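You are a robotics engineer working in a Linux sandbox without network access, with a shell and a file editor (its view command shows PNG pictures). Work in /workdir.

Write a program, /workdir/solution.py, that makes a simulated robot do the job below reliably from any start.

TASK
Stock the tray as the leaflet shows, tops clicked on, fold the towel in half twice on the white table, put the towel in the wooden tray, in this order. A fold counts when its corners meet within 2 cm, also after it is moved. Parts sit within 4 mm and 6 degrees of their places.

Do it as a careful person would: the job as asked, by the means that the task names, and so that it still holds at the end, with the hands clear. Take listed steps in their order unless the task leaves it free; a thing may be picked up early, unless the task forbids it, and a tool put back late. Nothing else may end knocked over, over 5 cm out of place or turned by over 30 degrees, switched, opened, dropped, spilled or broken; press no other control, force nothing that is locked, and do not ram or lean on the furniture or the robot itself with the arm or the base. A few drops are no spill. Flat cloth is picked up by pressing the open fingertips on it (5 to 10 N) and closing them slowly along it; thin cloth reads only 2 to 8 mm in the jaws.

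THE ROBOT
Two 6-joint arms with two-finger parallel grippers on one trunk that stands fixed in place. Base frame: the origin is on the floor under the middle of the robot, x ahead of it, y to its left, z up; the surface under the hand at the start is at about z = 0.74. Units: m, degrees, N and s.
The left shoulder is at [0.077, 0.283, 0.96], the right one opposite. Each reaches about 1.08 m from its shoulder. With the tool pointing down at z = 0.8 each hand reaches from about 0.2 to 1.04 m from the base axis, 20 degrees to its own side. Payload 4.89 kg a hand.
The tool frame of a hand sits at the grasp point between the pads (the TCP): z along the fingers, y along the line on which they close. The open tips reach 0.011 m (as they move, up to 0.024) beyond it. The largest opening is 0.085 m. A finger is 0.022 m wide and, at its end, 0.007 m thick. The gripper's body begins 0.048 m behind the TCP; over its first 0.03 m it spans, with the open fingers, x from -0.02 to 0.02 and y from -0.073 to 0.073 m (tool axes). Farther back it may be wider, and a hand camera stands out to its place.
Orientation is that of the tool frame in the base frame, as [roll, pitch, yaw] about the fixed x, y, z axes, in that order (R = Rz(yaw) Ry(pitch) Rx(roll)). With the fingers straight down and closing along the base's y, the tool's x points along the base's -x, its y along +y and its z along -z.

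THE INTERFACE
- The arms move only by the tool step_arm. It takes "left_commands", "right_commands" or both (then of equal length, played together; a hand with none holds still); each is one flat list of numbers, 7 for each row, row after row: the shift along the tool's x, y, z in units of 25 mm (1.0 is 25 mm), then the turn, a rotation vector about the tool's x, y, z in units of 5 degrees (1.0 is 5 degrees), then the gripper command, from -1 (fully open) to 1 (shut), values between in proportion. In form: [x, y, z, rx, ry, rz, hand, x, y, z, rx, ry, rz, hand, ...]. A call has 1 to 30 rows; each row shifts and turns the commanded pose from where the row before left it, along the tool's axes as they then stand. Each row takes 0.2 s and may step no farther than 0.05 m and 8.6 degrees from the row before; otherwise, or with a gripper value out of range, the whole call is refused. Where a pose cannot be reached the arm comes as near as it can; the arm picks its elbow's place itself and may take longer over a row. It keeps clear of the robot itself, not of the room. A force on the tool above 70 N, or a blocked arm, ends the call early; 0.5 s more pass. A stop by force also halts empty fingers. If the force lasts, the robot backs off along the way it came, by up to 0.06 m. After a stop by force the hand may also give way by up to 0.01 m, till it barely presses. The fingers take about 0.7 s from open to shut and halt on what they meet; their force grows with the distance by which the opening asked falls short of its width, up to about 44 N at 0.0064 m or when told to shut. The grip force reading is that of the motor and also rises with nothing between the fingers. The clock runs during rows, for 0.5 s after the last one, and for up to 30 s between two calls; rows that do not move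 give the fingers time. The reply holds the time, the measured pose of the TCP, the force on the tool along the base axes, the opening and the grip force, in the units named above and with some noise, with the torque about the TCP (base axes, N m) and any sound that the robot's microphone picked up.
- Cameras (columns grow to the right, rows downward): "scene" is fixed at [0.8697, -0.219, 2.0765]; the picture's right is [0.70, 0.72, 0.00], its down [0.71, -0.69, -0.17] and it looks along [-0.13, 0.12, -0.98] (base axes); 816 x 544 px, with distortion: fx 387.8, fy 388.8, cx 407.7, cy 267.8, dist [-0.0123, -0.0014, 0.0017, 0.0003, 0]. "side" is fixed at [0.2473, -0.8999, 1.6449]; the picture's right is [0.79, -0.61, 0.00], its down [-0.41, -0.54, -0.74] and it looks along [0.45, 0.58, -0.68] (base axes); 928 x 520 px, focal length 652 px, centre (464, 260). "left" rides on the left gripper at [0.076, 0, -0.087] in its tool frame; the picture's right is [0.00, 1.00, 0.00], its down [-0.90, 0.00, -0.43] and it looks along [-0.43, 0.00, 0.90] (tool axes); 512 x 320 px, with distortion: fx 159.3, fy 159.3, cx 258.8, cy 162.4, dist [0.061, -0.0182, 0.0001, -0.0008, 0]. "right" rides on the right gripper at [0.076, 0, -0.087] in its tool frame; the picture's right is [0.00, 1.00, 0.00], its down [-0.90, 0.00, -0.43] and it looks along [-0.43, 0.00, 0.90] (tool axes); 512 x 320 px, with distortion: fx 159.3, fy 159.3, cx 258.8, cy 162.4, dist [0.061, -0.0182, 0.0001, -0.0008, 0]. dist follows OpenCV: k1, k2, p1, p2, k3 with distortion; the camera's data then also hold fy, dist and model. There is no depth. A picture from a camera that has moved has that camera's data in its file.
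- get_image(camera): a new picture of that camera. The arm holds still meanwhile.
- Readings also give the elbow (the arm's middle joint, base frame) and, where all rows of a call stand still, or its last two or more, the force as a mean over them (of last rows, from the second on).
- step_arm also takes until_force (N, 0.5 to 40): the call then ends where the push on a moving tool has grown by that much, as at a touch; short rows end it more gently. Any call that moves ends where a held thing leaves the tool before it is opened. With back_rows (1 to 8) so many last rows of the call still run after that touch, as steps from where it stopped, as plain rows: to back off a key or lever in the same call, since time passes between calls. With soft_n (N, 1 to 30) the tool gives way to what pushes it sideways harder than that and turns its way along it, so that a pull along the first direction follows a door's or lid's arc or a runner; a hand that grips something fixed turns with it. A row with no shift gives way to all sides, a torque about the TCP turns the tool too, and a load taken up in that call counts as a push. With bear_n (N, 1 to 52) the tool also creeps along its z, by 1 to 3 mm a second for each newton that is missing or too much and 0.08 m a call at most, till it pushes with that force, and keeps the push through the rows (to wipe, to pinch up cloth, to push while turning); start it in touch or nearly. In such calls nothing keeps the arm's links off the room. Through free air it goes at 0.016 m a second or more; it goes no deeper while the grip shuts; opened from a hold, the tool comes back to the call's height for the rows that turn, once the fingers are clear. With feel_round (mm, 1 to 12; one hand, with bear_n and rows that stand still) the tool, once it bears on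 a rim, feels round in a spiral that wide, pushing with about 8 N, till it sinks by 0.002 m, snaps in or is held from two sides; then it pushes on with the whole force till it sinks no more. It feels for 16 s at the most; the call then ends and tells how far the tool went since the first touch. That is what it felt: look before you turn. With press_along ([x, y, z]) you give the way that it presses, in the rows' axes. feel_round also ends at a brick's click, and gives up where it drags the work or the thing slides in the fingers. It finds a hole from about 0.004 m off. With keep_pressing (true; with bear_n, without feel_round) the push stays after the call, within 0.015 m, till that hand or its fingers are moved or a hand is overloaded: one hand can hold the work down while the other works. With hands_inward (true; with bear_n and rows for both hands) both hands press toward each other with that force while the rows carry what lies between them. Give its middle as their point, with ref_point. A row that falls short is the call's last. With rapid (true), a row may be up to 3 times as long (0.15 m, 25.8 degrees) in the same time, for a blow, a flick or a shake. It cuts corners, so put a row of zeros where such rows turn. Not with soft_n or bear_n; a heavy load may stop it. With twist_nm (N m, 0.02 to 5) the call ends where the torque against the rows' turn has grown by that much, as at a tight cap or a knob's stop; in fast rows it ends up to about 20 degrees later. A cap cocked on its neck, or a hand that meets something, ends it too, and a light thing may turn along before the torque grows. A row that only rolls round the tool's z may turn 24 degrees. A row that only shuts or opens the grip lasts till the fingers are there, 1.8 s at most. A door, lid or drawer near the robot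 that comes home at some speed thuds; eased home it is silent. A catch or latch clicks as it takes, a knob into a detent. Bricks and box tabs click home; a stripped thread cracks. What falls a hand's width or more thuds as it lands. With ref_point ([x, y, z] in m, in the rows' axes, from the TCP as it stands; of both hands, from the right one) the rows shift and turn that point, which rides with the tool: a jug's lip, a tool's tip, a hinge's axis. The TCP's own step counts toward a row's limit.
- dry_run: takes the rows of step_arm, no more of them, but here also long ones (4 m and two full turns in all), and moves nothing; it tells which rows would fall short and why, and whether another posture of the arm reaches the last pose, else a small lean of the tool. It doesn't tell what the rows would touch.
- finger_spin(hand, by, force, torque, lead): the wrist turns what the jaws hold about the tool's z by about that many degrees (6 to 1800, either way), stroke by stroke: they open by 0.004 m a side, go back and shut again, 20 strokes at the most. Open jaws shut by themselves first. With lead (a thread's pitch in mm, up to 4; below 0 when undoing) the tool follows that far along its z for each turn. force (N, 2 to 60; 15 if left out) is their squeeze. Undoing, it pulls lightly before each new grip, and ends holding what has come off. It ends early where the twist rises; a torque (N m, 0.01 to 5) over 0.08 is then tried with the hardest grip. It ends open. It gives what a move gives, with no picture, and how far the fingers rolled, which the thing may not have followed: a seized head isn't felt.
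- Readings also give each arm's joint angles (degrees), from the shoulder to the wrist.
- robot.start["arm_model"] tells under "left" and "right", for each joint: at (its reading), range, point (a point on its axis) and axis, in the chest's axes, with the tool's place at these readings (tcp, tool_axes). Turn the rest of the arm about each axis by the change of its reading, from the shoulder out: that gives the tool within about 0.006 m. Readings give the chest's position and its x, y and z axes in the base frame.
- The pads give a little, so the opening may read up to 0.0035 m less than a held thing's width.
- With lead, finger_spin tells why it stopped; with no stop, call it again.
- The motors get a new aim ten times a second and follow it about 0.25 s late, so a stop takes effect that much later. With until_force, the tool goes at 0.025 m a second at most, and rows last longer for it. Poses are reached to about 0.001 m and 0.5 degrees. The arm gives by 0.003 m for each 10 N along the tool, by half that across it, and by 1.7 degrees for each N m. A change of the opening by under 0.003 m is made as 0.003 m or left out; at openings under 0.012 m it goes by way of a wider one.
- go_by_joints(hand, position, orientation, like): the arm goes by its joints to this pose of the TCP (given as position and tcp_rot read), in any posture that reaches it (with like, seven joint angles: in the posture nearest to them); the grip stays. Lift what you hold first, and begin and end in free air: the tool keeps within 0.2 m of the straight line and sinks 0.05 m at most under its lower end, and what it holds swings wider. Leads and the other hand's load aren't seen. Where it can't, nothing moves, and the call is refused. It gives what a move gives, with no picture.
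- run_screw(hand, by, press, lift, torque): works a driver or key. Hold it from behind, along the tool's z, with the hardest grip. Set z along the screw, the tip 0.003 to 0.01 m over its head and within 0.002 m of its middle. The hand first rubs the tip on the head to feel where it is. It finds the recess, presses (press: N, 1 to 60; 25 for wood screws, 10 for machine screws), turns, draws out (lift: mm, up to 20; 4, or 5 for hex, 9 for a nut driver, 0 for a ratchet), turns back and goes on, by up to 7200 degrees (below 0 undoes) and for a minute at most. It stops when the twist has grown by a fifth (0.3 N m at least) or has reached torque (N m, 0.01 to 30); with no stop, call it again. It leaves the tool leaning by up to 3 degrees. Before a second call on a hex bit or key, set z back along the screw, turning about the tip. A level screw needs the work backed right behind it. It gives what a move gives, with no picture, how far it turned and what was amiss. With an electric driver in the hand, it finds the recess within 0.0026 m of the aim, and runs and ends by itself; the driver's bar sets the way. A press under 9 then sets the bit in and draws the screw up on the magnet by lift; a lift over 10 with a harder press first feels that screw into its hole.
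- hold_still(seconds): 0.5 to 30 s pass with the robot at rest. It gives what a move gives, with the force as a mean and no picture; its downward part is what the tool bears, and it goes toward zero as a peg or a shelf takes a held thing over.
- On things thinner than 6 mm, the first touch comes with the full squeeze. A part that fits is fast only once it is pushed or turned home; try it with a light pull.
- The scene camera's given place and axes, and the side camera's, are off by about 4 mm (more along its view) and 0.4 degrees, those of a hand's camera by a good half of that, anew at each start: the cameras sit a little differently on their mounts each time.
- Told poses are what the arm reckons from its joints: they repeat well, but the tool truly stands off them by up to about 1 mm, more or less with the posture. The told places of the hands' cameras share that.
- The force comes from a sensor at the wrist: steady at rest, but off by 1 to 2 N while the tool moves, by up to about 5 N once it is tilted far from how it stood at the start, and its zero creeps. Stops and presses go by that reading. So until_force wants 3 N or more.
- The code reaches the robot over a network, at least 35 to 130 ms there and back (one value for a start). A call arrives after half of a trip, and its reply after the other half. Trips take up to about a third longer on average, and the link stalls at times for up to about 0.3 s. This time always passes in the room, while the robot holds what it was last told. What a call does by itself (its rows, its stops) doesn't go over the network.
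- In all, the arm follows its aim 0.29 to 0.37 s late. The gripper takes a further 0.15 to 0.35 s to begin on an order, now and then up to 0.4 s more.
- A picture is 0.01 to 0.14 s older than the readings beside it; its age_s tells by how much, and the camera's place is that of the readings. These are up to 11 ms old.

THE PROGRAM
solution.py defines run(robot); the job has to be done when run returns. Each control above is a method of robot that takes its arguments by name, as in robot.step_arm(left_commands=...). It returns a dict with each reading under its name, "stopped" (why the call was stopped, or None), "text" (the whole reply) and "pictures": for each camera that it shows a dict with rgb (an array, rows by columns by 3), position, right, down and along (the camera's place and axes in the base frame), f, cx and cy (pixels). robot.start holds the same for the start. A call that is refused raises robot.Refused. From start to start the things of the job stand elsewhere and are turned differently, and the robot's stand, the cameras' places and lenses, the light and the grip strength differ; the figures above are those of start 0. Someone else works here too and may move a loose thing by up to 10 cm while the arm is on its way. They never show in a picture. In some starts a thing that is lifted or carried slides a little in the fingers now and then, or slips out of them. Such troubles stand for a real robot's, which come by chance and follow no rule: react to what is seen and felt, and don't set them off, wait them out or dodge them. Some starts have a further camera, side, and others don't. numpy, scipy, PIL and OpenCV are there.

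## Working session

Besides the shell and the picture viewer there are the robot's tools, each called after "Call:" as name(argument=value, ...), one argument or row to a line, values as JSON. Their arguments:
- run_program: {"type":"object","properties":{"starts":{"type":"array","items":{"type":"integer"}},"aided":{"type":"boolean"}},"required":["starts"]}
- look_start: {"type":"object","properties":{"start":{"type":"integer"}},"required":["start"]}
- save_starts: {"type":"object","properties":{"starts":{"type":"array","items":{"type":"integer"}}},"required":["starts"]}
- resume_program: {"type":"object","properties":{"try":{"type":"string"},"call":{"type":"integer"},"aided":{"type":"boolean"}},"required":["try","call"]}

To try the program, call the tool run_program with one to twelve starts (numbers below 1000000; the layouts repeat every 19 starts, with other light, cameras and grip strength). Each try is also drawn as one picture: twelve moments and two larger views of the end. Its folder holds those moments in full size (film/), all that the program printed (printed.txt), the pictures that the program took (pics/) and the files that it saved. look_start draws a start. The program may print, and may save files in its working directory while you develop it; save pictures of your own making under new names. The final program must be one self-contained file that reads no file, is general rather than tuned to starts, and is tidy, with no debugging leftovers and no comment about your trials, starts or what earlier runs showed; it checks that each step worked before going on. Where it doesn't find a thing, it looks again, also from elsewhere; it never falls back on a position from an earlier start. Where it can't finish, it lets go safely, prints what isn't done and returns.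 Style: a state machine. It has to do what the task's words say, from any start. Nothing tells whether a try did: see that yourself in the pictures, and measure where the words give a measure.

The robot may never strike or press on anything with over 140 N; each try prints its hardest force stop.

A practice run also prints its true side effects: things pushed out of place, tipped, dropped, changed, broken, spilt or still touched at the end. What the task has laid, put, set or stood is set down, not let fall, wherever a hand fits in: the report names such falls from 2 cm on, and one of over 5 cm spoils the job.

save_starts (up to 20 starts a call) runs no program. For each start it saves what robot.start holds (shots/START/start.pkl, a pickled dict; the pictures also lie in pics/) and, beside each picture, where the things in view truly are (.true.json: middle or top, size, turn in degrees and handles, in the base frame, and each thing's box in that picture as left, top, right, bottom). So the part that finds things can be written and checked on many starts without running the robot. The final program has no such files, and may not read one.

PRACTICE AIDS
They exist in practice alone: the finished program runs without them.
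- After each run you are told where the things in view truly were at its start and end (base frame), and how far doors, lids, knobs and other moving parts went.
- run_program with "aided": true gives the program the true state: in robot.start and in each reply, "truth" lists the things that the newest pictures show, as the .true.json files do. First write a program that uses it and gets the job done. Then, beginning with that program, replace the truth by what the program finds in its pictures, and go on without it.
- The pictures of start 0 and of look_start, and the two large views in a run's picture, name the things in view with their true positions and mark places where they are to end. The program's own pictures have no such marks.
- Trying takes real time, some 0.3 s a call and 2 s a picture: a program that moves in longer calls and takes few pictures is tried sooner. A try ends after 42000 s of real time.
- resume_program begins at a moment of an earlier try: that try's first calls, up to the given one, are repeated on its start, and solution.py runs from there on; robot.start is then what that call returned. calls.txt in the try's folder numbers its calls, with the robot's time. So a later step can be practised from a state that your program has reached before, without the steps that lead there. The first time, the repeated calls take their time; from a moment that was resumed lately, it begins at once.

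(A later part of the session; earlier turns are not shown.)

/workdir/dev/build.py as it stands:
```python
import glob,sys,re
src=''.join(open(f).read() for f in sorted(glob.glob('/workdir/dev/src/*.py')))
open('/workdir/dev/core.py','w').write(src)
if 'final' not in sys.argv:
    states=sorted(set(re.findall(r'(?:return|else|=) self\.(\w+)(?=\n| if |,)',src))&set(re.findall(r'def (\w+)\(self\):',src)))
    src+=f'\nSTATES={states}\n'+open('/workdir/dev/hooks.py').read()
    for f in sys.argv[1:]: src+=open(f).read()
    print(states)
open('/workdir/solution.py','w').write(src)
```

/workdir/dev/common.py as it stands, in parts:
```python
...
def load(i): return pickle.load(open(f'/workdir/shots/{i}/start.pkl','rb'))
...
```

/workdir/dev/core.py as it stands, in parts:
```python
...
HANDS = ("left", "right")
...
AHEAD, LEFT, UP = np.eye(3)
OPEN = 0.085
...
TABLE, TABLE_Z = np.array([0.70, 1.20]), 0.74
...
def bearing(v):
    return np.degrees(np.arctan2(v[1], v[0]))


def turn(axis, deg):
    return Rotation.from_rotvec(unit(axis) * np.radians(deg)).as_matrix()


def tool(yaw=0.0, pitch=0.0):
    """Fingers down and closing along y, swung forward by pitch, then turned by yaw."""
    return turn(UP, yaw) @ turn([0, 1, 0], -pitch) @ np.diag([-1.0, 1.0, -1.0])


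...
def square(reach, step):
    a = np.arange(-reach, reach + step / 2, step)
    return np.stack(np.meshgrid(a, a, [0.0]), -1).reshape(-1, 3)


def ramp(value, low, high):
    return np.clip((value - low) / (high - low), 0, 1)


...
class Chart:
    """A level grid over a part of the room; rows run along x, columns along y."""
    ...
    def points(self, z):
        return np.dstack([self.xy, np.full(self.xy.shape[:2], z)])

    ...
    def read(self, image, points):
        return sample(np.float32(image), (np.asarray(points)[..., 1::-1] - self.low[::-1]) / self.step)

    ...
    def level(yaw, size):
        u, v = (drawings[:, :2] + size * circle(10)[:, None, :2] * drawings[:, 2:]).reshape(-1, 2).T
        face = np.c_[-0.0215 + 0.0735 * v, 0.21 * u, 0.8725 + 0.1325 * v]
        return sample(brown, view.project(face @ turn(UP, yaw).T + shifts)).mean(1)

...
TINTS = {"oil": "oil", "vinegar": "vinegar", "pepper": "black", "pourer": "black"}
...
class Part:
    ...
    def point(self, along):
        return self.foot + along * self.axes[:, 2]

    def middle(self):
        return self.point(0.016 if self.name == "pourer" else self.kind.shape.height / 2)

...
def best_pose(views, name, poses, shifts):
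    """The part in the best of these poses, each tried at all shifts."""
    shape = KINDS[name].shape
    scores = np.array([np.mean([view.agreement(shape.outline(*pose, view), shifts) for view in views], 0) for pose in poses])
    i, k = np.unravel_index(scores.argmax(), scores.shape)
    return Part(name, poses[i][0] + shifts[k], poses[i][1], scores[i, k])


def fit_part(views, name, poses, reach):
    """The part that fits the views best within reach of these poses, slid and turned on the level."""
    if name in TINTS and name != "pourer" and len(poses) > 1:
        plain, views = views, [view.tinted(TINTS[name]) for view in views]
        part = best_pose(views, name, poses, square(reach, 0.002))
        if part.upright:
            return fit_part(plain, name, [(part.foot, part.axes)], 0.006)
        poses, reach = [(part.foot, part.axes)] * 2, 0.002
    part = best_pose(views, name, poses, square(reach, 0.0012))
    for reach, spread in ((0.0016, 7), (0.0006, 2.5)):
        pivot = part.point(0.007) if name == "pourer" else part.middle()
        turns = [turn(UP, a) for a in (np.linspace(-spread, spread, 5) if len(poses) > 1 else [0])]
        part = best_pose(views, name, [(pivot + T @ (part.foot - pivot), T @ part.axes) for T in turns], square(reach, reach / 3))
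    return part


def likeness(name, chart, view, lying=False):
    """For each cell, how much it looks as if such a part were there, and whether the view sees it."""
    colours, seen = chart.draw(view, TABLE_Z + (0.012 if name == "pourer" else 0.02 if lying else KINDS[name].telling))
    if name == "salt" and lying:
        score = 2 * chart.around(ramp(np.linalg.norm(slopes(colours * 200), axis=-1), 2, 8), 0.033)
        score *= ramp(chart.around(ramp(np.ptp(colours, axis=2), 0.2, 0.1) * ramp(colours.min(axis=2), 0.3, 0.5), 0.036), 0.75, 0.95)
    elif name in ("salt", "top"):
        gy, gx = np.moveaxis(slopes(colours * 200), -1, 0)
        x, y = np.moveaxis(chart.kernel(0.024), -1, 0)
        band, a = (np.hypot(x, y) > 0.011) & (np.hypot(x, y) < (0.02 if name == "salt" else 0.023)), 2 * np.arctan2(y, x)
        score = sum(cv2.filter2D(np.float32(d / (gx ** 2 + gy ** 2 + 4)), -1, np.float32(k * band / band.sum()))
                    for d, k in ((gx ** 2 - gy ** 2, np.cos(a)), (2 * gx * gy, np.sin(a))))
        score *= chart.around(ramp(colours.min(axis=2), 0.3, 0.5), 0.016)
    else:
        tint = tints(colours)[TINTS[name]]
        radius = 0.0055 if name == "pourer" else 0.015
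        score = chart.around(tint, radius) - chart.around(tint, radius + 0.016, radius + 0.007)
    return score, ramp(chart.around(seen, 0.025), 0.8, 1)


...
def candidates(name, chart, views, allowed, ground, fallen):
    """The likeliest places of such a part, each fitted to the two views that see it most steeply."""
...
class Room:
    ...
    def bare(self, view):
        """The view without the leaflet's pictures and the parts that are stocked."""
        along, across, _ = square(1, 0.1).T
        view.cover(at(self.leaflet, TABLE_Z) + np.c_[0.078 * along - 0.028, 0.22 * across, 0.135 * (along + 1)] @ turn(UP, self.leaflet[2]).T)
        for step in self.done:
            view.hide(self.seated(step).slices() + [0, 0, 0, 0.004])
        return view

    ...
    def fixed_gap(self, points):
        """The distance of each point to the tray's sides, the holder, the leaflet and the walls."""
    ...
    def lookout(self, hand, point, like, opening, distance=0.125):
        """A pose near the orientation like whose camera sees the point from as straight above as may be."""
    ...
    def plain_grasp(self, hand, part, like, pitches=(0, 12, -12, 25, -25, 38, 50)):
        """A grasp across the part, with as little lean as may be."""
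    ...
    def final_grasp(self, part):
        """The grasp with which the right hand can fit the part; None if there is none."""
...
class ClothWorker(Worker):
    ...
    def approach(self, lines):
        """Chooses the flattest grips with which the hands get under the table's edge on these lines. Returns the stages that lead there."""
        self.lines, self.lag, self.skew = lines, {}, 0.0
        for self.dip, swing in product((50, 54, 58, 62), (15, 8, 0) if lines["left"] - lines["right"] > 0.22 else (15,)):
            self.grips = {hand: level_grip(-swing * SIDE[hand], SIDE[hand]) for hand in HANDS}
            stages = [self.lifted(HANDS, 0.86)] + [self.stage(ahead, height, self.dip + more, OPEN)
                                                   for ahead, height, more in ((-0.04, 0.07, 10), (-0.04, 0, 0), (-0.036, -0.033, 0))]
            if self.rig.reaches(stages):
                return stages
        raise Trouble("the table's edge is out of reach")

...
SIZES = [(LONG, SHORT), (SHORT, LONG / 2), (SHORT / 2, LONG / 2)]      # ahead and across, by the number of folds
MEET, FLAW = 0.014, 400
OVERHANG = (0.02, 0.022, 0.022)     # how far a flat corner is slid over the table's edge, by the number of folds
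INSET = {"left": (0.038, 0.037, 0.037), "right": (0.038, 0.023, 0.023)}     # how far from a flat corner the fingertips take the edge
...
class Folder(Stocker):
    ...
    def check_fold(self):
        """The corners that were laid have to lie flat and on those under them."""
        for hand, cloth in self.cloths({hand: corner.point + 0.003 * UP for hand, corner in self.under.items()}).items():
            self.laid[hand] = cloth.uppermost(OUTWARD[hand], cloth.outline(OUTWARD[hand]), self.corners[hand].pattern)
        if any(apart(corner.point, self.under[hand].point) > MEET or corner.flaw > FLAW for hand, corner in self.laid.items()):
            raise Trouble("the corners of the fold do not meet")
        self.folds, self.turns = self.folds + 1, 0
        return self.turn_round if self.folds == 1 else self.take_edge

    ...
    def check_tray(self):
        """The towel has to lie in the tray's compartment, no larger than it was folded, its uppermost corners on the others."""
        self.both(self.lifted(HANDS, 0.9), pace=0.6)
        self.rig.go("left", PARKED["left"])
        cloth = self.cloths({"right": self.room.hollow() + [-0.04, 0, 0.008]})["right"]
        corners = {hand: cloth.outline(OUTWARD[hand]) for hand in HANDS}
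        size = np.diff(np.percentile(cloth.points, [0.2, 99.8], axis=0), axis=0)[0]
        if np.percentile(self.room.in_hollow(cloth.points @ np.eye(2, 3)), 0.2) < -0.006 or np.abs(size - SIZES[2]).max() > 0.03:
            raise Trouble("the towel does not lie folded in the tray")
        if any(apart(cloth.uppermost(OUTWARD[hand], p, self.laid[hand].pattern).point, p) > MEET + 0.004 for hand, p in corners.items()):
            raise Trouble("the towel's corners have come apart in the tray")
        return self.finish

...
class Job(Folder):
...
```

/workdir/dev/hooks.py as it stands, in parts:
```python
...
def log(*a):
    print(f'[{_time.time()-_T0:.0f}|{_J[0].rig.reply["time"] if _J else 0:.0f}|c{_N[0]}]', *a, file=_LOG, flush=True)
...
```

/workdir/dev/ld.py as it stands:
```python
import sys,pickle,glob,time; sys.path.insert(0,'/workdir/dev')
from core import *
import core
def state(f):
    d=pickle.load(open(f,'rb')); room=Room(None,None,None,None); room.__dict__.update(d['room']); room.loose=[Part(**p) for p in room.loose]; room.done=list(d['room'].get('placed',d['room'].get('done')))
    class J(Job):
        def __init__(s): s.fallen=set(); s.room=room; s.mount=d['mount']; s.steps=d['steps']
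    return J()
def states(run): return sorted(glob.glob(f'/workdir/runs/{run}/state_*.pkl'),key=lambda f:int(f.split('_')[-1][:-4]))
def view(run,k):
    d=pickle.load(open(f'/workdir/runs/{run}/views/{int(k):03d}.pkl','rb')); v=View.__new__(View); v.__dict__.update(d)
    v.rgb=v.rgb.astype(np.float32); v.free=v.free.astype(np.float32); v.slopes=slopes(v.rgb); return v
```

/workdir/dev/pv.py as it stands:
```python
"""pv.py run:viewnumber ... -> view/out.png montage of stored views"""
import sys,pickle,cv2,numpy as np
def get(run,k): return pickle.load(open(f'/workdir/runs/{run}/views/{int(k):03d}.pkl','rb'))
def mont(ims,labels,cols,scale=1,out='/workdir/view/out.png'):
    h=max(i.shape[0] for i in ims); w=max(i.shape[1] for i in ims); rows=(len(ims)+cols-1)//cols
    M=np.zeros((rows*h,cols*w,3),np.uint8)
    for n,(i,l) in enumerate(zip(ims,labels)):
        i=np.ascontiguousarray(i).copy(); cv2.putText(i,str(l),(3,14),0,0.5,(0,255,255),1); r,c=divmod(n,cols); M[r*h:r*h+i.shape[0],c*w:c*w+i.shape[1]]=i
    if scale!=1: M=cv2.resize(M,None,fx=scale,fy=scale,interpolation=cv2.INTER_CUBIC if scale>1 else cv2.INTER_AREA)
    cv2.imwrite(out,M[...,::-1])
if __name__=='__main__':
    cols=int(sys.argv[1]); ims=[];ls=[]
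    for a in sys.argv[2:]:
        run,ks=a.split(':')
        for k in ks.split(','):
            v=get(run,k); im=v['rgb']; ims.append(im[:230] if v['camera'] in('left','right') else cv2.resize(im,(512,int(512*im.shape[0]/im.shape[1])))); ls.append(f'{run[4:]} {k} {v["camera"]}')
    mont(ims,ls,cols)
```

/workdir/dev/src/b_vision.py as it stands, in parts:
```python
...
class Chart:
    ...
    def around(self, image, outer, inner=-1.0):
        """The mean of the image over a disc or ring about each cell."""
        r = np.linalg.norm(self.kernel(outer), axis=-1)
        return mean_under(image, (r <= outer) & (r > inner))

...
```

```bash
cd /workdir; cat > dev/t_ck2.py <<'E'
import sys,re,glob,pickle; import numpy as np
for f in sorted(glob.glob(f'runs/{sys.argv[1]}_start*')):
    try: L=open(f+'/log.txt').read()
    except: continue
    folds=0
    for m in re.finditer(r"(?:TRUE (\[\[\S+\]\])[^\n]*\n)?\[\d+\|\d+\|c(\d+)\] STATE (\w+)",L):
        st=m.group(3)
        if st=='turn_round': folds=1
        if st=='regroup': folds=0
        if st=='check_fold' and m.group(1):
            c=np.array(eval(m.group(1))); b=L[m.end():].split('STATE')[0]
            U=re.findall(r"uppermost (\d+) (\[.*?\]) (\[.*?\]) flaw (\S+)",b)
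            d=pickle.load(open(f'{f}/state_{m.group(2)}.pkl','rb')); un=d['cs']['under']
            e=[np.round(np.array(eval(u[1]))[:2]-un[h]['point'][:2]*1000).astype(int).tolist() for u,h in zip(U,('left','right'))]
            pairs=[(0,3),(1,2)] if not folds else [(i,j) for i in range(4) for j in range(i)]
            dd=max(np.linalg.norm(c[i]-c[j]) for i,j in pairs); d2=max(np.linalg.norm((c[i]-c[j])[:2]) for i,j in pairs)
            B=re.findall(r'beyond (\[.*?\])',L[:m.start()])[-2:]
            print(f[5:],m.group(2),f'f{folds+1}','3d %.0f 2d %.0f'%(dd,d2),'est',e,'flaw',[u[3] for u in U],'underflaw',[un[h]['flaw'] for h in un],'beyond',*B)
E
python dev/t_ck2.py '02[67]' | sort -k3,3 -s
```

```text
026_start38 498 f1 3d 10 2d 9 est [[2, -4], [2, -4]] flaw ['0', '0'] underflaw [np.int64(0), np.int64(0)] beyond [33, 19] [15, -13]
026_start39 401 f1 3d 13 2d 13 est [[-5, 3], [-3, -7]] flaw ['0', '0'] underflaw [np.int64(2), np.int64(0)] beyond [17, 14] [16, -14]
026_start39 848 f1 3d 14 2d 12 est [[-20, -6], [-10, 0]] flaw ['845', '0'] underflaw [np.int64(0), np.int64(0)] beyond [19, 12] [27, -14]
026_start40 535 f1 3d 7 2d 7 est [[1, 0], [2, -4]] flaw ['0', '0'] underflaw [np.int64(0), np.int64(0)] beyond [31, 11] [31, -20]
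026_start41 489 f1 3d 14 2d 6 est [[6, 0], [5, 0]] flaw ['0', '0'] underflaw [np.int64(0), np.int64(0)] beyond [28, 10] [29, -17]
026_start42 565 f1 3d 2 2d 2 est [[5, 2], [1, -1]] flaw ['0', '0'] underflaw [np.int64(0), np.int64(0)] beyond [33, 18] [17, -18]
026_start43 744 f1 3d 22 2d 10 est [[-12, -5], [-4, -2]] flaw ['123', '0'] underflaw [np.int64(0), np.int64(0)] beyond [13, 12] [11, -16]
026_start44 688 f1 3d 23 2d 17 est [[-3, 4], [5, -3]] flaw ['0', '46'] underflaw [np.int64(0), np.int64(0)] beyond [14, 16] [26, -18]
026_start44 844 f1 3d 10 2d 10 est [[-4, 7], [-7, 7]] flaw ['4', '801'] underflaw [np.int64(0), np.int64(15)] beyond [25, 15] [13, -14]
026_start45 548 f1 3d 5 2d 5 est [[-2, 4], [3, -1]] flaw ['0', '0'] underflaw [np.int64(0), np.int64(0)] beyond [20, 14] [32, -17]
026_start47 665 f1 3d 7 2d 4 est [[5, 2], [5, -4]] flaw ['0', '0'] underflaw [np.int64(0), np.int64(0)] beyond [35, 15] [32, -17]
026_start48 422 f1 3d 8 2d 8 est [[-2, 0], [2, 0]] flaw ['0', '0'] underflaw [np.int64(14), np.int64(0)] beyond [18, 18] [30, -19]
026_start49 590 f1 3d 13 2d 6 est [[6, 3], [-9, 2]] flaw ['46', '934'] underflaw [np.int64(0), np.int64(28)] beyond [32, 15] [31, -20]
026_start49 704 f1 3d 13 2d 9 est [[2, 2], [1, -4]] flaw ['0', '0'] underflaw [np.int64(0), np.int64(11)] beyond [16, 0] [16, -19]
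027_start39 873 f1 3d 41 2d 41 est [[-13, -12], [-21, 0]] flaw ['inf', '621'] underflaw [np.int64(0), np.int64(0)] beyond [3, 12] [34, -15]
027_start42 869 f1 3d 9 2d 5 est [[5, 3], [1, 1]] flaw ['0', '0'] underflaw [np.int64(1), np.int64(0)] beyond [31, 21] [17, -16]
027_start43 790 f1 3d 9 2d 9 est [[5, -4], [3, -2]] flaw ['0', '0'] underflaw [np.int64(0), np.int64(0)] beyond [35, 14] [30, -11]
027_start44 874 f1 3d 10 2d 9 est [[1, -1], [4, -4]] flaw ['0', '41'] underflaw [np.int64(0), np.int64(0)] beyond [34, 14] [31, -13]
027_start46 859 f1 3d 6 2d 5 est [[6, 1], [5, -5]] flaw ['0', '0'] underflaw [np.int64(0), np.int64(0)] beyond [24, 5] [32, -18]
027_start51 777 f1 3d 16 2d 14 est [[12, -1], [0, 2]] flaw ['430', '10'] underflaw [np.int64(0), np.int64(0)] beyond [34, 15] [30, -13]
027_start54 870 f1 3d 27 2d 22 est [[2, -2], [5, 0]] flaw ['0', '105'] underflaw [np.int64(0), np.int64(0)] beyond [32, 15] [29, -12]
027_start56 852 f1 3d 13 2d 10 est [[0, -4], [0, -3]] flaw ['6', '0'] underflaw [np.int64(0), np.int64(28)] beyond [34, 9] [27, -12]
026_start38 541 f2 3d 21 2d 21 est [[1, -8], [1, -4]] flaw ['15', '0'] underflaw [np.float64(0.2), np.float64(0.0)] beyond [31, 29] [22, -7]
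026_start40 577 f2 3d 8 2d 8 est [[1, 2], [-3, 1]] flaw ['7', '0'] underflaw [np.float64(0.0), np.float64(2.4)] beyond [30, 19] [27, -18]
026_start41 531 f2 3d 13 2d 7 est [[1, 0], [2, 2]] flaw ['0', '0'] underflaw [np.float64(3.0), np.float64(10.8)] beyond [34, 17] [25, -22]
026_start42 607 f2 3d 6 2d 4 est [[-3, 0], [2, -5]] flaw ['0', '0'] underflaw [np.float64(0.0), np.float64(0.0)] beyond [31, 19] [36, -11]
026_start45 590 f2 3d 19 2d 19 est [[-2, 8], [-1, -1]] flaw ['8', '108'] underflaw [np.float64(21.6), np.float64(0.6)] beyond [32, 15] [30, -15]
026_start47 707 f2 3d 12 2d 11 est [[0, 0], [-1, 6]] flaw ['12', '0'] underflaw [np.float64(3.6), np.float64(20.4)] beyond [31, 19] [20, -24]
026_start48 464 f2 3d 13 2d 13 est [[1, 1], [2, -1]] flaw ['0', '2'] underflaw [np.float64(0.0), np.float64(0.0)] beyond [23, 20] [37, -16]
026_start49 746 f2 3d 8 2d 6 est [[8, 1], [2, 5]] flaw ['0', '0'] underflaw [np.float64(1.8), np.float64(0.0)] beyond [28, 18] [28, -23]
027_start42 913 f2 3d 14 2d 10 est [[4, 1], [-2, 6]] flaw ['0', '0'] underflaw [np.float64(0.0), np.float64(0.0)] beyond [29, 15] [29, -24]
027_start43 834 f2 3d 10 2d 10 est [[5, -1], [0, 1]] flaw ['48', '0'] underflaw [np.float64(0.2), np.float64(0.0)] beyond [35, 22] [28, -16]
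027_start44 918 f2 3d 8 2d 7 est [[0, -2], [5, 7]] flaw ['0', '21'] underflaw [np.float64(3.6), np.float64(0.0)] beyond [31, 24] [41, -28]
027_start46 912 f2 3d 5 2d 2 est [[1, 5], [2, 1]] flaw ['0', '0'] underflaw [np.float64(0.0), np.float64(0.0)] beyond [34, 12] [36, -22]
027_start54 916 f2 3d 27 2d 23 est [[-1, 0], [2, 4]] flaw ['92', '3'] underflaw [np.float64(0.0), np.float64(0.2)] beyond [23, 12] [35, -26]
027_start56 896 f2 3d 22 2d 21 est [[4, 2], [-3, 0]] flaw ['3', '1'] underflaw [np.float64(16.6), np.float64(1.0)] beyond [25, 15] [28, -24]
```

```bash
cd /workdir; python - <<'E'
import sys; sys.path.insert(0,'dev'); from ed import *
sub('g_clothworker','lines["left"] - lines["right"] > 0.22','lines["left"] - lines["right"] > 0.2')
sub('i_towel','MEET, FLAW = 0.014, 400\n','MEET = 0.011        # how far apart the corners of a fold may be seen\nFLAWS = [{"left": 40, "right": 40}, {"left": 70, "right": 400}]     # how flawed they may be, by the number of earlier folds\n')
sub('i_towel','corner.flaw > FLAW for hand, corner in self.laid.items()):','corner.flaw > FLAWS[self.folds][hand] for hand, corner in self.laid.items()):')
sub('i_towel','> MEET + 0.004 for','> 0.018 for')
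sub('c_parts','return score, ramp(chart.around(seen, 0.025), 0.8, 1)','return score, ramp(chart.around(seen, 0.012 if name == "pourer" else 0.025), 0.8, 1)')
E
python dev/build.py > /dev/null; cat dev/t_find.py; grep -n "def cover" -A12 dev/src/b_vision.py; grep -n "def find_leaflet" -A25 dev/src/b_vision.py; grep "view \|STATE\|inventory" runs/027_start52/log.txt | sed -n 45,75p | cut -c1-300
```

```text
import sys,re,os; sys.path.insert(0,'/workdir/dev')
from ld import *
from at import views_of
for d in sorted(glob.glob('/workdir/runs/*_start*')):
    run=os.path.basename(d)
    if run[:3] not in sys.argv[1:]: continue
    L=open(d+'/log.txt').read(); V=views_of(run)
    for m in re.finditer(r'c(\d+)\] STATE (lay_out|stow)',L):
        c=int(m.group(1)); s=pickle.load(open(f'{d}/state_{c}.pkl','rb')); folds=s['rest']['folds']
        if not folds: continue
        o=state(f'{d}/state_{c}.pkl').spot(0); out=f'{folds} {run[:3]}_{run[9:]}:{c}'
        for h in HANDS:
            k=[k for cc,k,cam in V if cc<c and cam==h][-1]; v=view(run,k); p=s['rest']['points'][h]
            cl=Cloth(v,p); seen=cl.outline(OUTWARD[h]); co=s['cs']['corners'][h]
            f=cl.flattened(OUTWARD[h],seen,co['pattern'])
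            out+=f" | {h[0]} flaw {co['flaw']:.0f} seen {(seen-o)[0]*1000:.0f} flat {(f-o)[0]*1000:.0f} dy {(f-seen)[1]*1000:.0f}"
        print(out)
85:    def cover(self, points):
86-        """Marks what lies between these points as unseen."""
87-        points = points[(points - self.position) @ self.axes[2] > 0]
88-        if len(points):
89-            cv2.fillConvexPoly(self.free, cv2.convexHull(np.round(self.project(points)).astype(np.int32)), 0.0)
90-
91-    def hide(self, spheres):
92-        """Marks what these spheres cover as unseen."""
93-        for *centre, radius in spheres:
94-            sight = centre - self.position
95-            if sight @ self.axes[2] > radius:
96-                self.cover(centre + radius * circle(14) @ frame(sight).T)
97-
267:def find_leaflet(view, table):
268-    """How clearly the leaflet is seen, and its x, y and yaw, from the three brown trays drawn on it."""
269-    colours = view.rgb / view.white
270-    brown = np.float32(tints(colours)["wood"] * ramp(colours.mean(2), 0.6, 0.45))
271-    shifts = Chart(table + [-0.05, -0.5], table + [0.3, 0.35], 0.006).points(0).reshape(-1, 1, 3)
272-    drawings = np.array([[0.72, 0.29, 0.2, 0.15], [0.13, -0.64, 0.28, 0.17], [-0.6, -0.57, 0.25, 0.34]])
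273-
274-    def level(yaw, size):
275-        u, v = (drawings[:, :2] + size * circle(10)[:, None, :2] * drawings[:, 2:]).reshape(-1, 2).T
276-        face = np.c_[-0.0215 + 0.0735 * v, 0.21 * u, 0.8725 + 0.1325 * v]
277-        return sample(brown, view.project(face @ turn(UP, yaw).T + shifts)).mean(1)
278-
279-    scores = {yaw: level(yaw, 0.75) - level(yaw, 1.4) for yaw in range(-30, 31, 3)}
280-    yaw = max(scores, key=lambda a: scores[a].max())
281-    return scores[yaw].max(), np.r_[shifts[scores[yaw].argmax(), 0, :2], yaw]
[364|163|c86] STATE choose [('pourer', 0)]
[364|163|c86] STATE pick [('pourer', 0)]
[382|173|c90]     view 28 right
[383|173|c91]     view 29 right
[384|173|c92]     view 30 scene
[407|181|c96] STATE fit [('pourer', 0)]
[466|205|c106] STATE check [('pourer', 0)]
[466|205|c106] STATE choose [('pourer', 1)]
[466|205|c106] STATE fetch [('pourer', 1)]
[471|209|c108]     view 31 left
[472|209|c109]     view 32 left
[473|209|c110]     view 33 scene
[484|218|c114] STATE hand_over [('pourer', 1)]
[513|235|c121] STATE choose [('pourer', 1)]
[513|235|c121] STATE pick [('pourer', 1)]
[525|244|c125]     view 34 right
[526|244|c126]     view 35 right
[527|244|c127]     view 36 scene
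[540|252|c131] STATE fit [('pourer', 1)]
[595|280|c146] STATE recover [('pourer', 1)]
[597|282|c147] STATE check [('pourer', 1)]
[613|294|c153] STATE recover [('pourer', 1)]
[615|295|c154] STATE survey [('pourer', 1)]
[621|298|c156]     view 37 left
[622|298|c157]     view 38 right
[624|301|c159]     view 39 left
[625|301|c160]     view 40 right
[633|304|c162]     view 41 left
[633|304|c163]     view 42 right
[639|309|c166]     view 43 left
[641|311|c168]     view 44 left
```

```bash
cd /workdir; grep "STATE\|inventory\|TROUBLE\|examine" runs/027_start52/log.txt | sed -n 38,60p | cut -c1-250; python - <<'E'
import sys; sys.path.insert(0,'dev')
from ld import *
import pv
run='027_start52'
J=state([s for s in states(run) if int(s.split('_')[-1][:-4])>175][0]); room=J.room
print(room.tray,room.leaflet,room.table,room.done)
vs=[view(run,k) for k in range(37,47)]
ims=[]
for v in vs:
    room.bare(v)
    if v.camera=='right': ims.append(np.uint8(v.rgb*(0.6+0.4*v.free[...,None])))
pv.mont(ims,['']*len(ims),2)
chart = Chart(room.table - TABLE / 2, room.table + TABLE / 2, 0.002)
free = room.fixed_gap(chart.points(TABLE_Z + 0.01).reshape(-1, 3)).reshape(chart.xy.shape[:2]) > 0.002
for p in candidates('pourer',chart,vs,free,room.ground,True): print(p.foot,p.score)
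print([t for t in vs[3].truth if t['name']=='pourer'])
print(room.fixed_gap(np.array([[.84,-.359,.75]])))
E
```

```text
[613|294|c153] TROUBLE in check the pourer is not fast in its place
[613|294|c153] STATE recover [('pourer', 1)]
[615|295|c154] STATE survey [('pourer', 1)]
[670|333|c178]   examine right pourer False [769.0, -271.7, 752.1] dir 174 score 0.44 err [-3.8, 49.9, -111.7] tilt 0
[678|338|c182]   examine right pourer False [710.2, -271.8, 752.1] dir -171 score 0.41 err [-62.4, 42.9, -111.7] tilt 0
[697|350|c187]   examine left pourer False [637.5, 41.0, 752.1] dir 20 score 0.33 err [-85.1, 368.8, -111.7] tilt 0
[707|355|c191]   examine left pourer False [696.7, -57.1, 752.1] dir -19 score 0.26 err [-25.8, 253.4, -111.7] tilt 0
[707|355|c191]   inventory [('pepper', [833.4, 411.4], 0.84), ('top', [912.5, 310.8], 0.47), ('top', [758.3, 403.1], 0.47), ('salt', [746.1, 232.8], 0.38)] tray [ 0.6451 -0.4183  0.417 ] table [ 0.8344 -0.1195] {'left': [0.9, -2.0, 0.4, 3.7, 3.7, -6.
[707|355|c191] STATE uncover [('pourer', 1)]
[1006|400|c205] STATE survey [('pourer', 1)]
[1087|435|c228]   examine left pourer False [887.7, 158.8, 752.1] dir -141 score 0.40 err [120.5, 461.5, -111.7] tilt 0
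[1096|440|c232]   examine left pourer False [1026.2, 167.1, 752.1] dir 174 score 0.35 err [160.4, 528.8, -0.7] tilt 94
[1107|445|c236]   examine left pourer False [844.9, 482.6, 752.1] dir -170 score 0.29 err [72.4, 796.9, -111.7] tilt 0
[1107|445|c236]   inventory [('pepper', [832.8, 411.6], 0.84), ('top', [912.2, 311.2], 0.49), ('top', [758.1, 403.3], 0.45), ('salt', [745.8, 232.8], 0.39)] tray [ 0.6451 -0.4183  0.417 ] table [ 0.8344 -0.1195] {'left': [0.9, -2.0, 0.4, 3.7, 3.7, -6
[1107|445|c236] STATE choose [('pourer', 1)]
[1107|445|c236] STATE uncover [('pourer', 1)]
[1357|474|c249] STATE survey [('pourer', 1)]
[1421|503|c270]   examine right pourer False [510.6, -546.6, 758.1] dir -8 score 0.46 err [-210.7, -231.4, -105.7] tilt 0
[1446|516|c276]   examine right pourer False [768.4, -272.3, 752.1] dir 173 score 0.44 err [-4.3, 49.9, -111.7] tilt 0
[1454|520|c280]   examine right pourer False [709.2, -272.0, 752.1] dir -171 score 0.42 err [-63.4, 42.7, -111.7] tilt 0
[1472|528|c285]   examine left pourer False [705.2, 18.7, 752.1] dir 25 score 0.40 err [-18.2, 348.6, -111.7] tilt 0
[1472|528|c285]   inventory [('pepper', [833.2, 411.4], 0.84), ('top', [912.7, 310.8], 0.49), ('top', [758.5, 403.1], 0.46), ('salt', [745.8, 232.7], 0.39)] tray [ 0.6451 -0.4183  0.417 ] table [ 0.8344 -0.1195] {'left': [0.9, -2.0, 0.4, 3.7, 3.7, -6
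[1472|528|c285] STATE choose [('pourer', 1)]
[ 0.64510803 -0.41831355  0.41699709] [ 0.98241219 -0.37351294 -6.        ] [ 0.83441219 -0.11951294] [('oil', 0), ('vinegar', 1), ('pourer', 0)]
[ 0.71016848 -0.27182709  0.75211854] 0.40986751377107683
[0.63752111 0.04097327 0.75211854] 0.3335657099271231
[0.81642847 0.40043939 0.75211854] 0.3101722058501636
[ 0.69668042 -0.05711403  0.75211854] 0.26274116117458446
[{'name': 'pourer', 'centre': [0.747, -0.319, 0.862], 'size': [0.023, 0.023, 0.052], 'yaw': 171.0, 'tilt': 0, 'foot_top_z': [0.836, 0.888]}, {'name': 'pourer', 'centre': [0.84, -0.359, 0.751], 'size': [0.023, 0.023, 0.052], 'yaw': 67.0, 'tilt': 94, 'foot_top_z': [0.735, 0.766]}]
[0.04260543]
```

View /workdir/view/out.png

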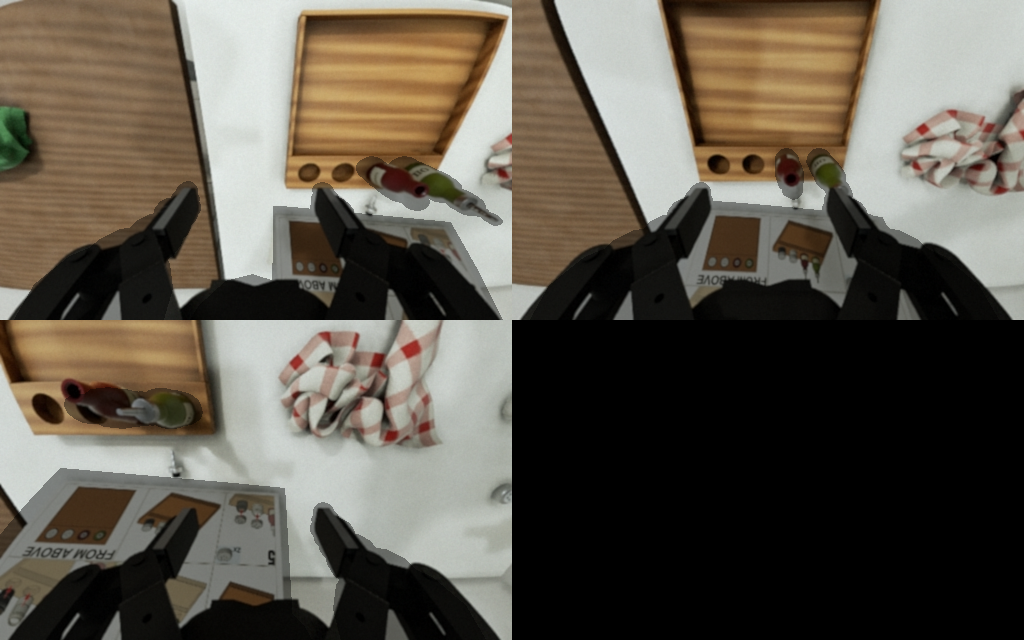

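```bash
cd /workdir; python - <<'E'
import sys; sys.path.insert(0,'dev'); from ed import *
sub('d_room','np.c_[0.078 * along - 0.028, 0.22 * across, 0.135 * (along + 1)]','np.c_[0.069 * along - 0.016, 0.22 * across, 0.13 * along + 0.14]')
cut('c_parts','def fit_part(','def likeness(','''def fit_part(views, name, poses, reach):
    """The part that fits the views best within reach of these poses, slid and turned on the level.

    Whether a cruet or a pepper shaker stands or lies, and how it lies, is told by its colour."""
    step = 0.0012
    if name in TINTS and name != "pourer" and len(poses) > 1:
        tinted = [view.tinted(TINTS[name]) for view in views]
        rough = best_pose(tinted, name, poses, square(reach, 0.002))
        views, reach = (views, 0.006) if rough.upright else (tinted, 0.002)
        poses = [(rough.foot, rough.axes)]
    part = best_pose(views, name, poses, square(reach, step))
    for reach, spread in ((0.0016, 7), (0.0006, 2.5)):
        pivot = part.point(0.007) if name == "pourer" else part.middle()
        turns = [turn(UP, a) for a in (np.linspace(-spread, spread, 5) if part.lying or name == "top" else [0])]
        part = best_pose(views, name, [(pivot + T @ (part.foot - pivot), T @ part.axes) for T in turns], square(reach, reach / 3))
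    return part


''')
sub('c_parts','    step = 0.0012\n','')
sub('c_parts','square(reach, step))','square(reach, 0.0012))')
E
python dev/build.py >/dev/null; python - <<'E'
import sys; sys.path.insert(0,'dev')
from ld import *
run='027_start52'
J=state([s for s in states(run) if int(s.split('_')[-1][:-4])>175][0]); room=J.room
vs=[room.bare(view(run,k)) for k in range(37,47)]
chart = Chart(room.table - TABLE / 2, room.table + TABLE / 2, 0.002)
free = room.fixed_gap(chart.points(TABLE_Z + 0.01).reshape(-1, 3)).reshape(chart.xy.shape[:2]) > 0.002
c=candidates('pourer',chart,vs,free,room.ground,True)
for p in c: print(p.foot,p.score,bearing(p.axes[:,2]))
p=c[0]; room.loose.append(p)
print(room.final_grasp(p), [room.plain_grasp(h,p,tool()) is not None for h in HANDS])
print(room.lookout('right',p.point(.006),tool(),OPEN))
E
python dev/mock.py 2>&1 | tail -32
```

```text
[ 0.86557359 -0.36029118  0.75211854] 0.5908819099795884 175.24999999982472
[ 0.71016848 -0.27182709  0.75211854] 0.40986751377107683 -170.50000000018954
[0.63752111 0.04097327 0.75211854] 0.3335657099271231 19.999999999979995
[0.81642847 0.40043939 0.75211854] 0.3101722058501636 -1.2499999999987499
[ 0.69668042 -0.05711403  0.75211854] 0.26274116117458446 -19.00000000034103
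None [False, True]
(array([ 0.86664737, -0.28412218,  0.8297    ]), array([[-0.09261316, -0.99570217,  0.        ],
       [-0.99570217,  0.09261316,  0.        ],
       [ 0.        ,  0.        , -1.        ]]))
gather       l sh -31@0   el 29@18  111@0   nod 53@18  144@8   j5 90@0   90@0    roll -10@3    17@0    d 300@0   things 9@3     table 27@0    arms 293@0   step 13@18
gather       r sh -29@0   el 56@7   118@0   nod 81@0   148@0   j5 90@0   90@0    roll -20@0    17@16   d 310@0   things 9@18    table 27@0    arms 293@0   step 9@1
hang         l sh -36@1   el 28@3   135@1   nod 81@7   204@0   j5 89@0   115@1   roll 0@0      22@1    d 266@1   things 14@3    table 55@0    arms 146@16  step 9@1
hang         r sh -35@3   el 25@1   128@3   nod 82@8   203@0   j5 70@3   92@1    roll -20@0    2@0     d 276@3   things 41@16   table 55@16   arms 146@16  step 10@16
take_tip     r sh 3@3     el 46@16  119@3   nod 155@1  242@3   j5 26@18  123@0   roll -26@3    9@3     d 421@3   things 19@16   table 126@1   arms 80@3    step 15@3
swap         l sh 2@1     el 37@3   101@1   nod 114@1  201@1   j5 91@0   146@16  roll 0@3      24@1    d 472@1   things 88@18   table 399@18  arms 46@7    step 10@1
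swap         r sh 12@3    el 34@1   90@3    nod 123@3  192@3   j5 39@0   116@7   roll -9@0     3@1     d 554@3   things 294@0   table 421@0   arms 46@7    step 10@3
take_tip     l sh -9@1    el 86@0   133@1   nod 157@1  253@8   j5 54@1   159@1   roll -10@1    32@1    d 327@1   things 45@0    table 77@3    arms 65@1    step 18@16
lay_diagonal l sh -34@8   el 34@18  140@0   nod 81@8   233@8   j5 78@0   150@16  roll 0@0      79@16   d 289@8   things 54@18   table 122@0   arms 217@8   step 11@1
lay_diagonal r sh -21@0   el 31@7   134@0   nod 85@7   222@3   j5 35@18  115@0   roll -48@3    1@0     d 363@0   things 51@3    table 122@0   arms 217@8   step 9@16
take_flap    l sh 23@8    el 33@7   104@8   nod 91@7   139@8   j5 90@0   102@0   roll -29@3    65@16   d 602@8   things 69@18   table 29@0    arms 65@8    step 12@0
take_flap    r sh 31@0    el 27@1   97@0    nod 95@17  135@0   j5 78@0   90@0    roll -48@7    41@16   d 648@0   things 25@3    table 29@0    arms 44@16   step 13@16
spread       l sh -27@17  el 33@18  144@17  nod 69@16  145@0   j5 90@0   103@1   roll 23@3     65@16   d 326@17  things 51@3    table 53@8    arms 39@16   step 6@18
spread       r sh -20@0   el 18@1   138@0   nod 70@16  145@0   j5 78@0   90@0    roll -48@7    -14@16  d 373@0   things 31@3    table 53@3    arms 39@16   step 7@1
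leave_flat   l sh 17@8    el 21@7   124@17  nod 84@7   143@0   j5 101@3  105@3   roll 32@3     54@16   d 492@17  things 91@7    table 37@0    arms 152@16  step 9@7
leave_flat   r sh 22@0    el 23@7   119@0   nod 89@7   143@0   j5 74@16  79@0    roll -46@18   -25@16  d 524@0   things 52@3    table 37@0    arms 152@16  step 7@7
take_edge    l sh -6@8    el 15@7   156@8   nod 78@7   243@8   j5 74@8   106@1   roll -24@3    91@1    d 276@8   things 93@0    table 22@0    arms 60@3    step 31@16
take_edge    r sh 1@0     el 18@7   151@3   nod 84@7   234@3   j5 75@0   115@8   roll -81@18   79@16   d 309@3   things 49@3    table 22@0    arms 60@3    step 27@3
lay_out      l sh -23@8   el 51@7   156@8   nod 72@8   222@8   j5 76@8   106@1   roll 63@3     93@1    d 285@8   things 49@3    table 45@0    arms 77@8    step 18@16
lay_out      r sh -19@0   el 49@7   151@3   nod 74@16  215@0   j5 75@0   112@8   roll -85@3    -49@8   d 320@3   things 9@3     table 45@0    arms 77@8    step 15@3
fold_over    l sh 9@8     el 39@7   155@8   nod 93@18  232@8   j5 74@8   105@0   roll 63@3     92@1    d 286@8   things 102@0   table 24@1    arms 108@8   step 8@8
fold_over    r sh 10@0    el 34@1   153@0   nod 93@16  231@0   j5 75@0   113@8   roll -86@18   -54@16  d 294@0   things 10@7    table 24@1    arms 108@8   step 8@3
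check_fold   l sh -2@8    el 85@7   156@8   nod 113@7  218@8   j5 73@8   105@1   roll -17@3    90@1    d 286@8   things 105@3   table 81@1    arms 99@8    step 15@8
check_fold   r sh 3@0     el 82@1   154@0   nod 112@1  217@0   j5 79@18  113@8   roll -85@18   25@16   d 294@0   things 97@3    table 81@1    arms 99@8    step 15@0
turn_round   l sh 2@8     el 29@7   139@8   nod 95@7   172@8   j5 91@3   102@0   roll -67@3    41@1    d 411@8   things 76@7    table 25@0    arms 165@7   step 9@0
turn_round   r sh 11@0    el 56@7   127@0   nod 104@7  167@0   j5 78@0   88@0    roll -37@18   79@16   d 485@0   things 52@0    table 25@0    arms 165@7   step 8@0
stow         l sh 5@8     el 32@7   156@8   nod 118@3  229@8   j5 68@18  104@1   roll 42@0     87@1    d 281@8   things 6@1     table 40@0    arms 103@0   step 10@8
stow         r sh 0@0     el 80@1   156@8   nod 127@3  219@3   j5 51@18  99@8    roll -136@0   -57@16  d 299@8   things 6@1     table 40@0    arms 103@0   step 8@3
check_tray   l sh -31@0   el 53@18  121@8   nod 80@0   168@16  j5 78@0   90@0    roll 4@3      55@1    d 300@0   things 9@3     table 73@0    arms 103@0   step 10@0
check_tray   r sh -14@8   el 77@7   156@8   nod 110@7  181@16  j5 61@0   91@1    roll -136@0   2@1     d 299@8   things 23@1    table 73@0    arms 103@0   step 13@0
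finish       l sh -31@0   el 111@0  111@0   nod 80@0   80@0    j5 90@0   90@0    roll 17@0     17@0    d 300@0   things 9@3     table 434@0   arms 486@0   step 0@0
finish       r sh -29@0   el 83@7   116@0   nod 81@0   117@8   j5 90@0   90@0    roll -20@0    2@1     d 310@0   things 131@8   table 243@7   arms 486@0   step 7@0
```

```bash
cd /workdir; cp dev/r.py dev/r_lab27.py; cat > dev/r.py <<'E'
PATIENCE = 18; _LIMIT[0] = 8400
_check_tray = Job.check_tray
def check_tray(self):
    following = _check_tray(self)
    print('whole job done at', round(self.rig.reply['time']))
    if _time.time() - _T0 > 6200: return following
    log('STATE regroup'); self.folds = 0
    return self.gather
Job.check_tray = check_tray
E
python dev/build.py dev/r.py
```

```text
['calibrate', 'check', 'check_fold', 'check_tray', 'choose', 'drag', 'fetch', 'finish', 'fit', 'fold_over', 'gather', 'hand_over', 'hang', 'lay_diagonal', 'lay_out', 'leave_flat', 'make_room', 'overview', 'pick', 'recover', 'regroup', 'spread', 'stocked', 'stow', 'survey', 'swap', 'take_edge', 'take_flap', 'take_tip', 'turn_over', 'turn_round', 'uncover']
```

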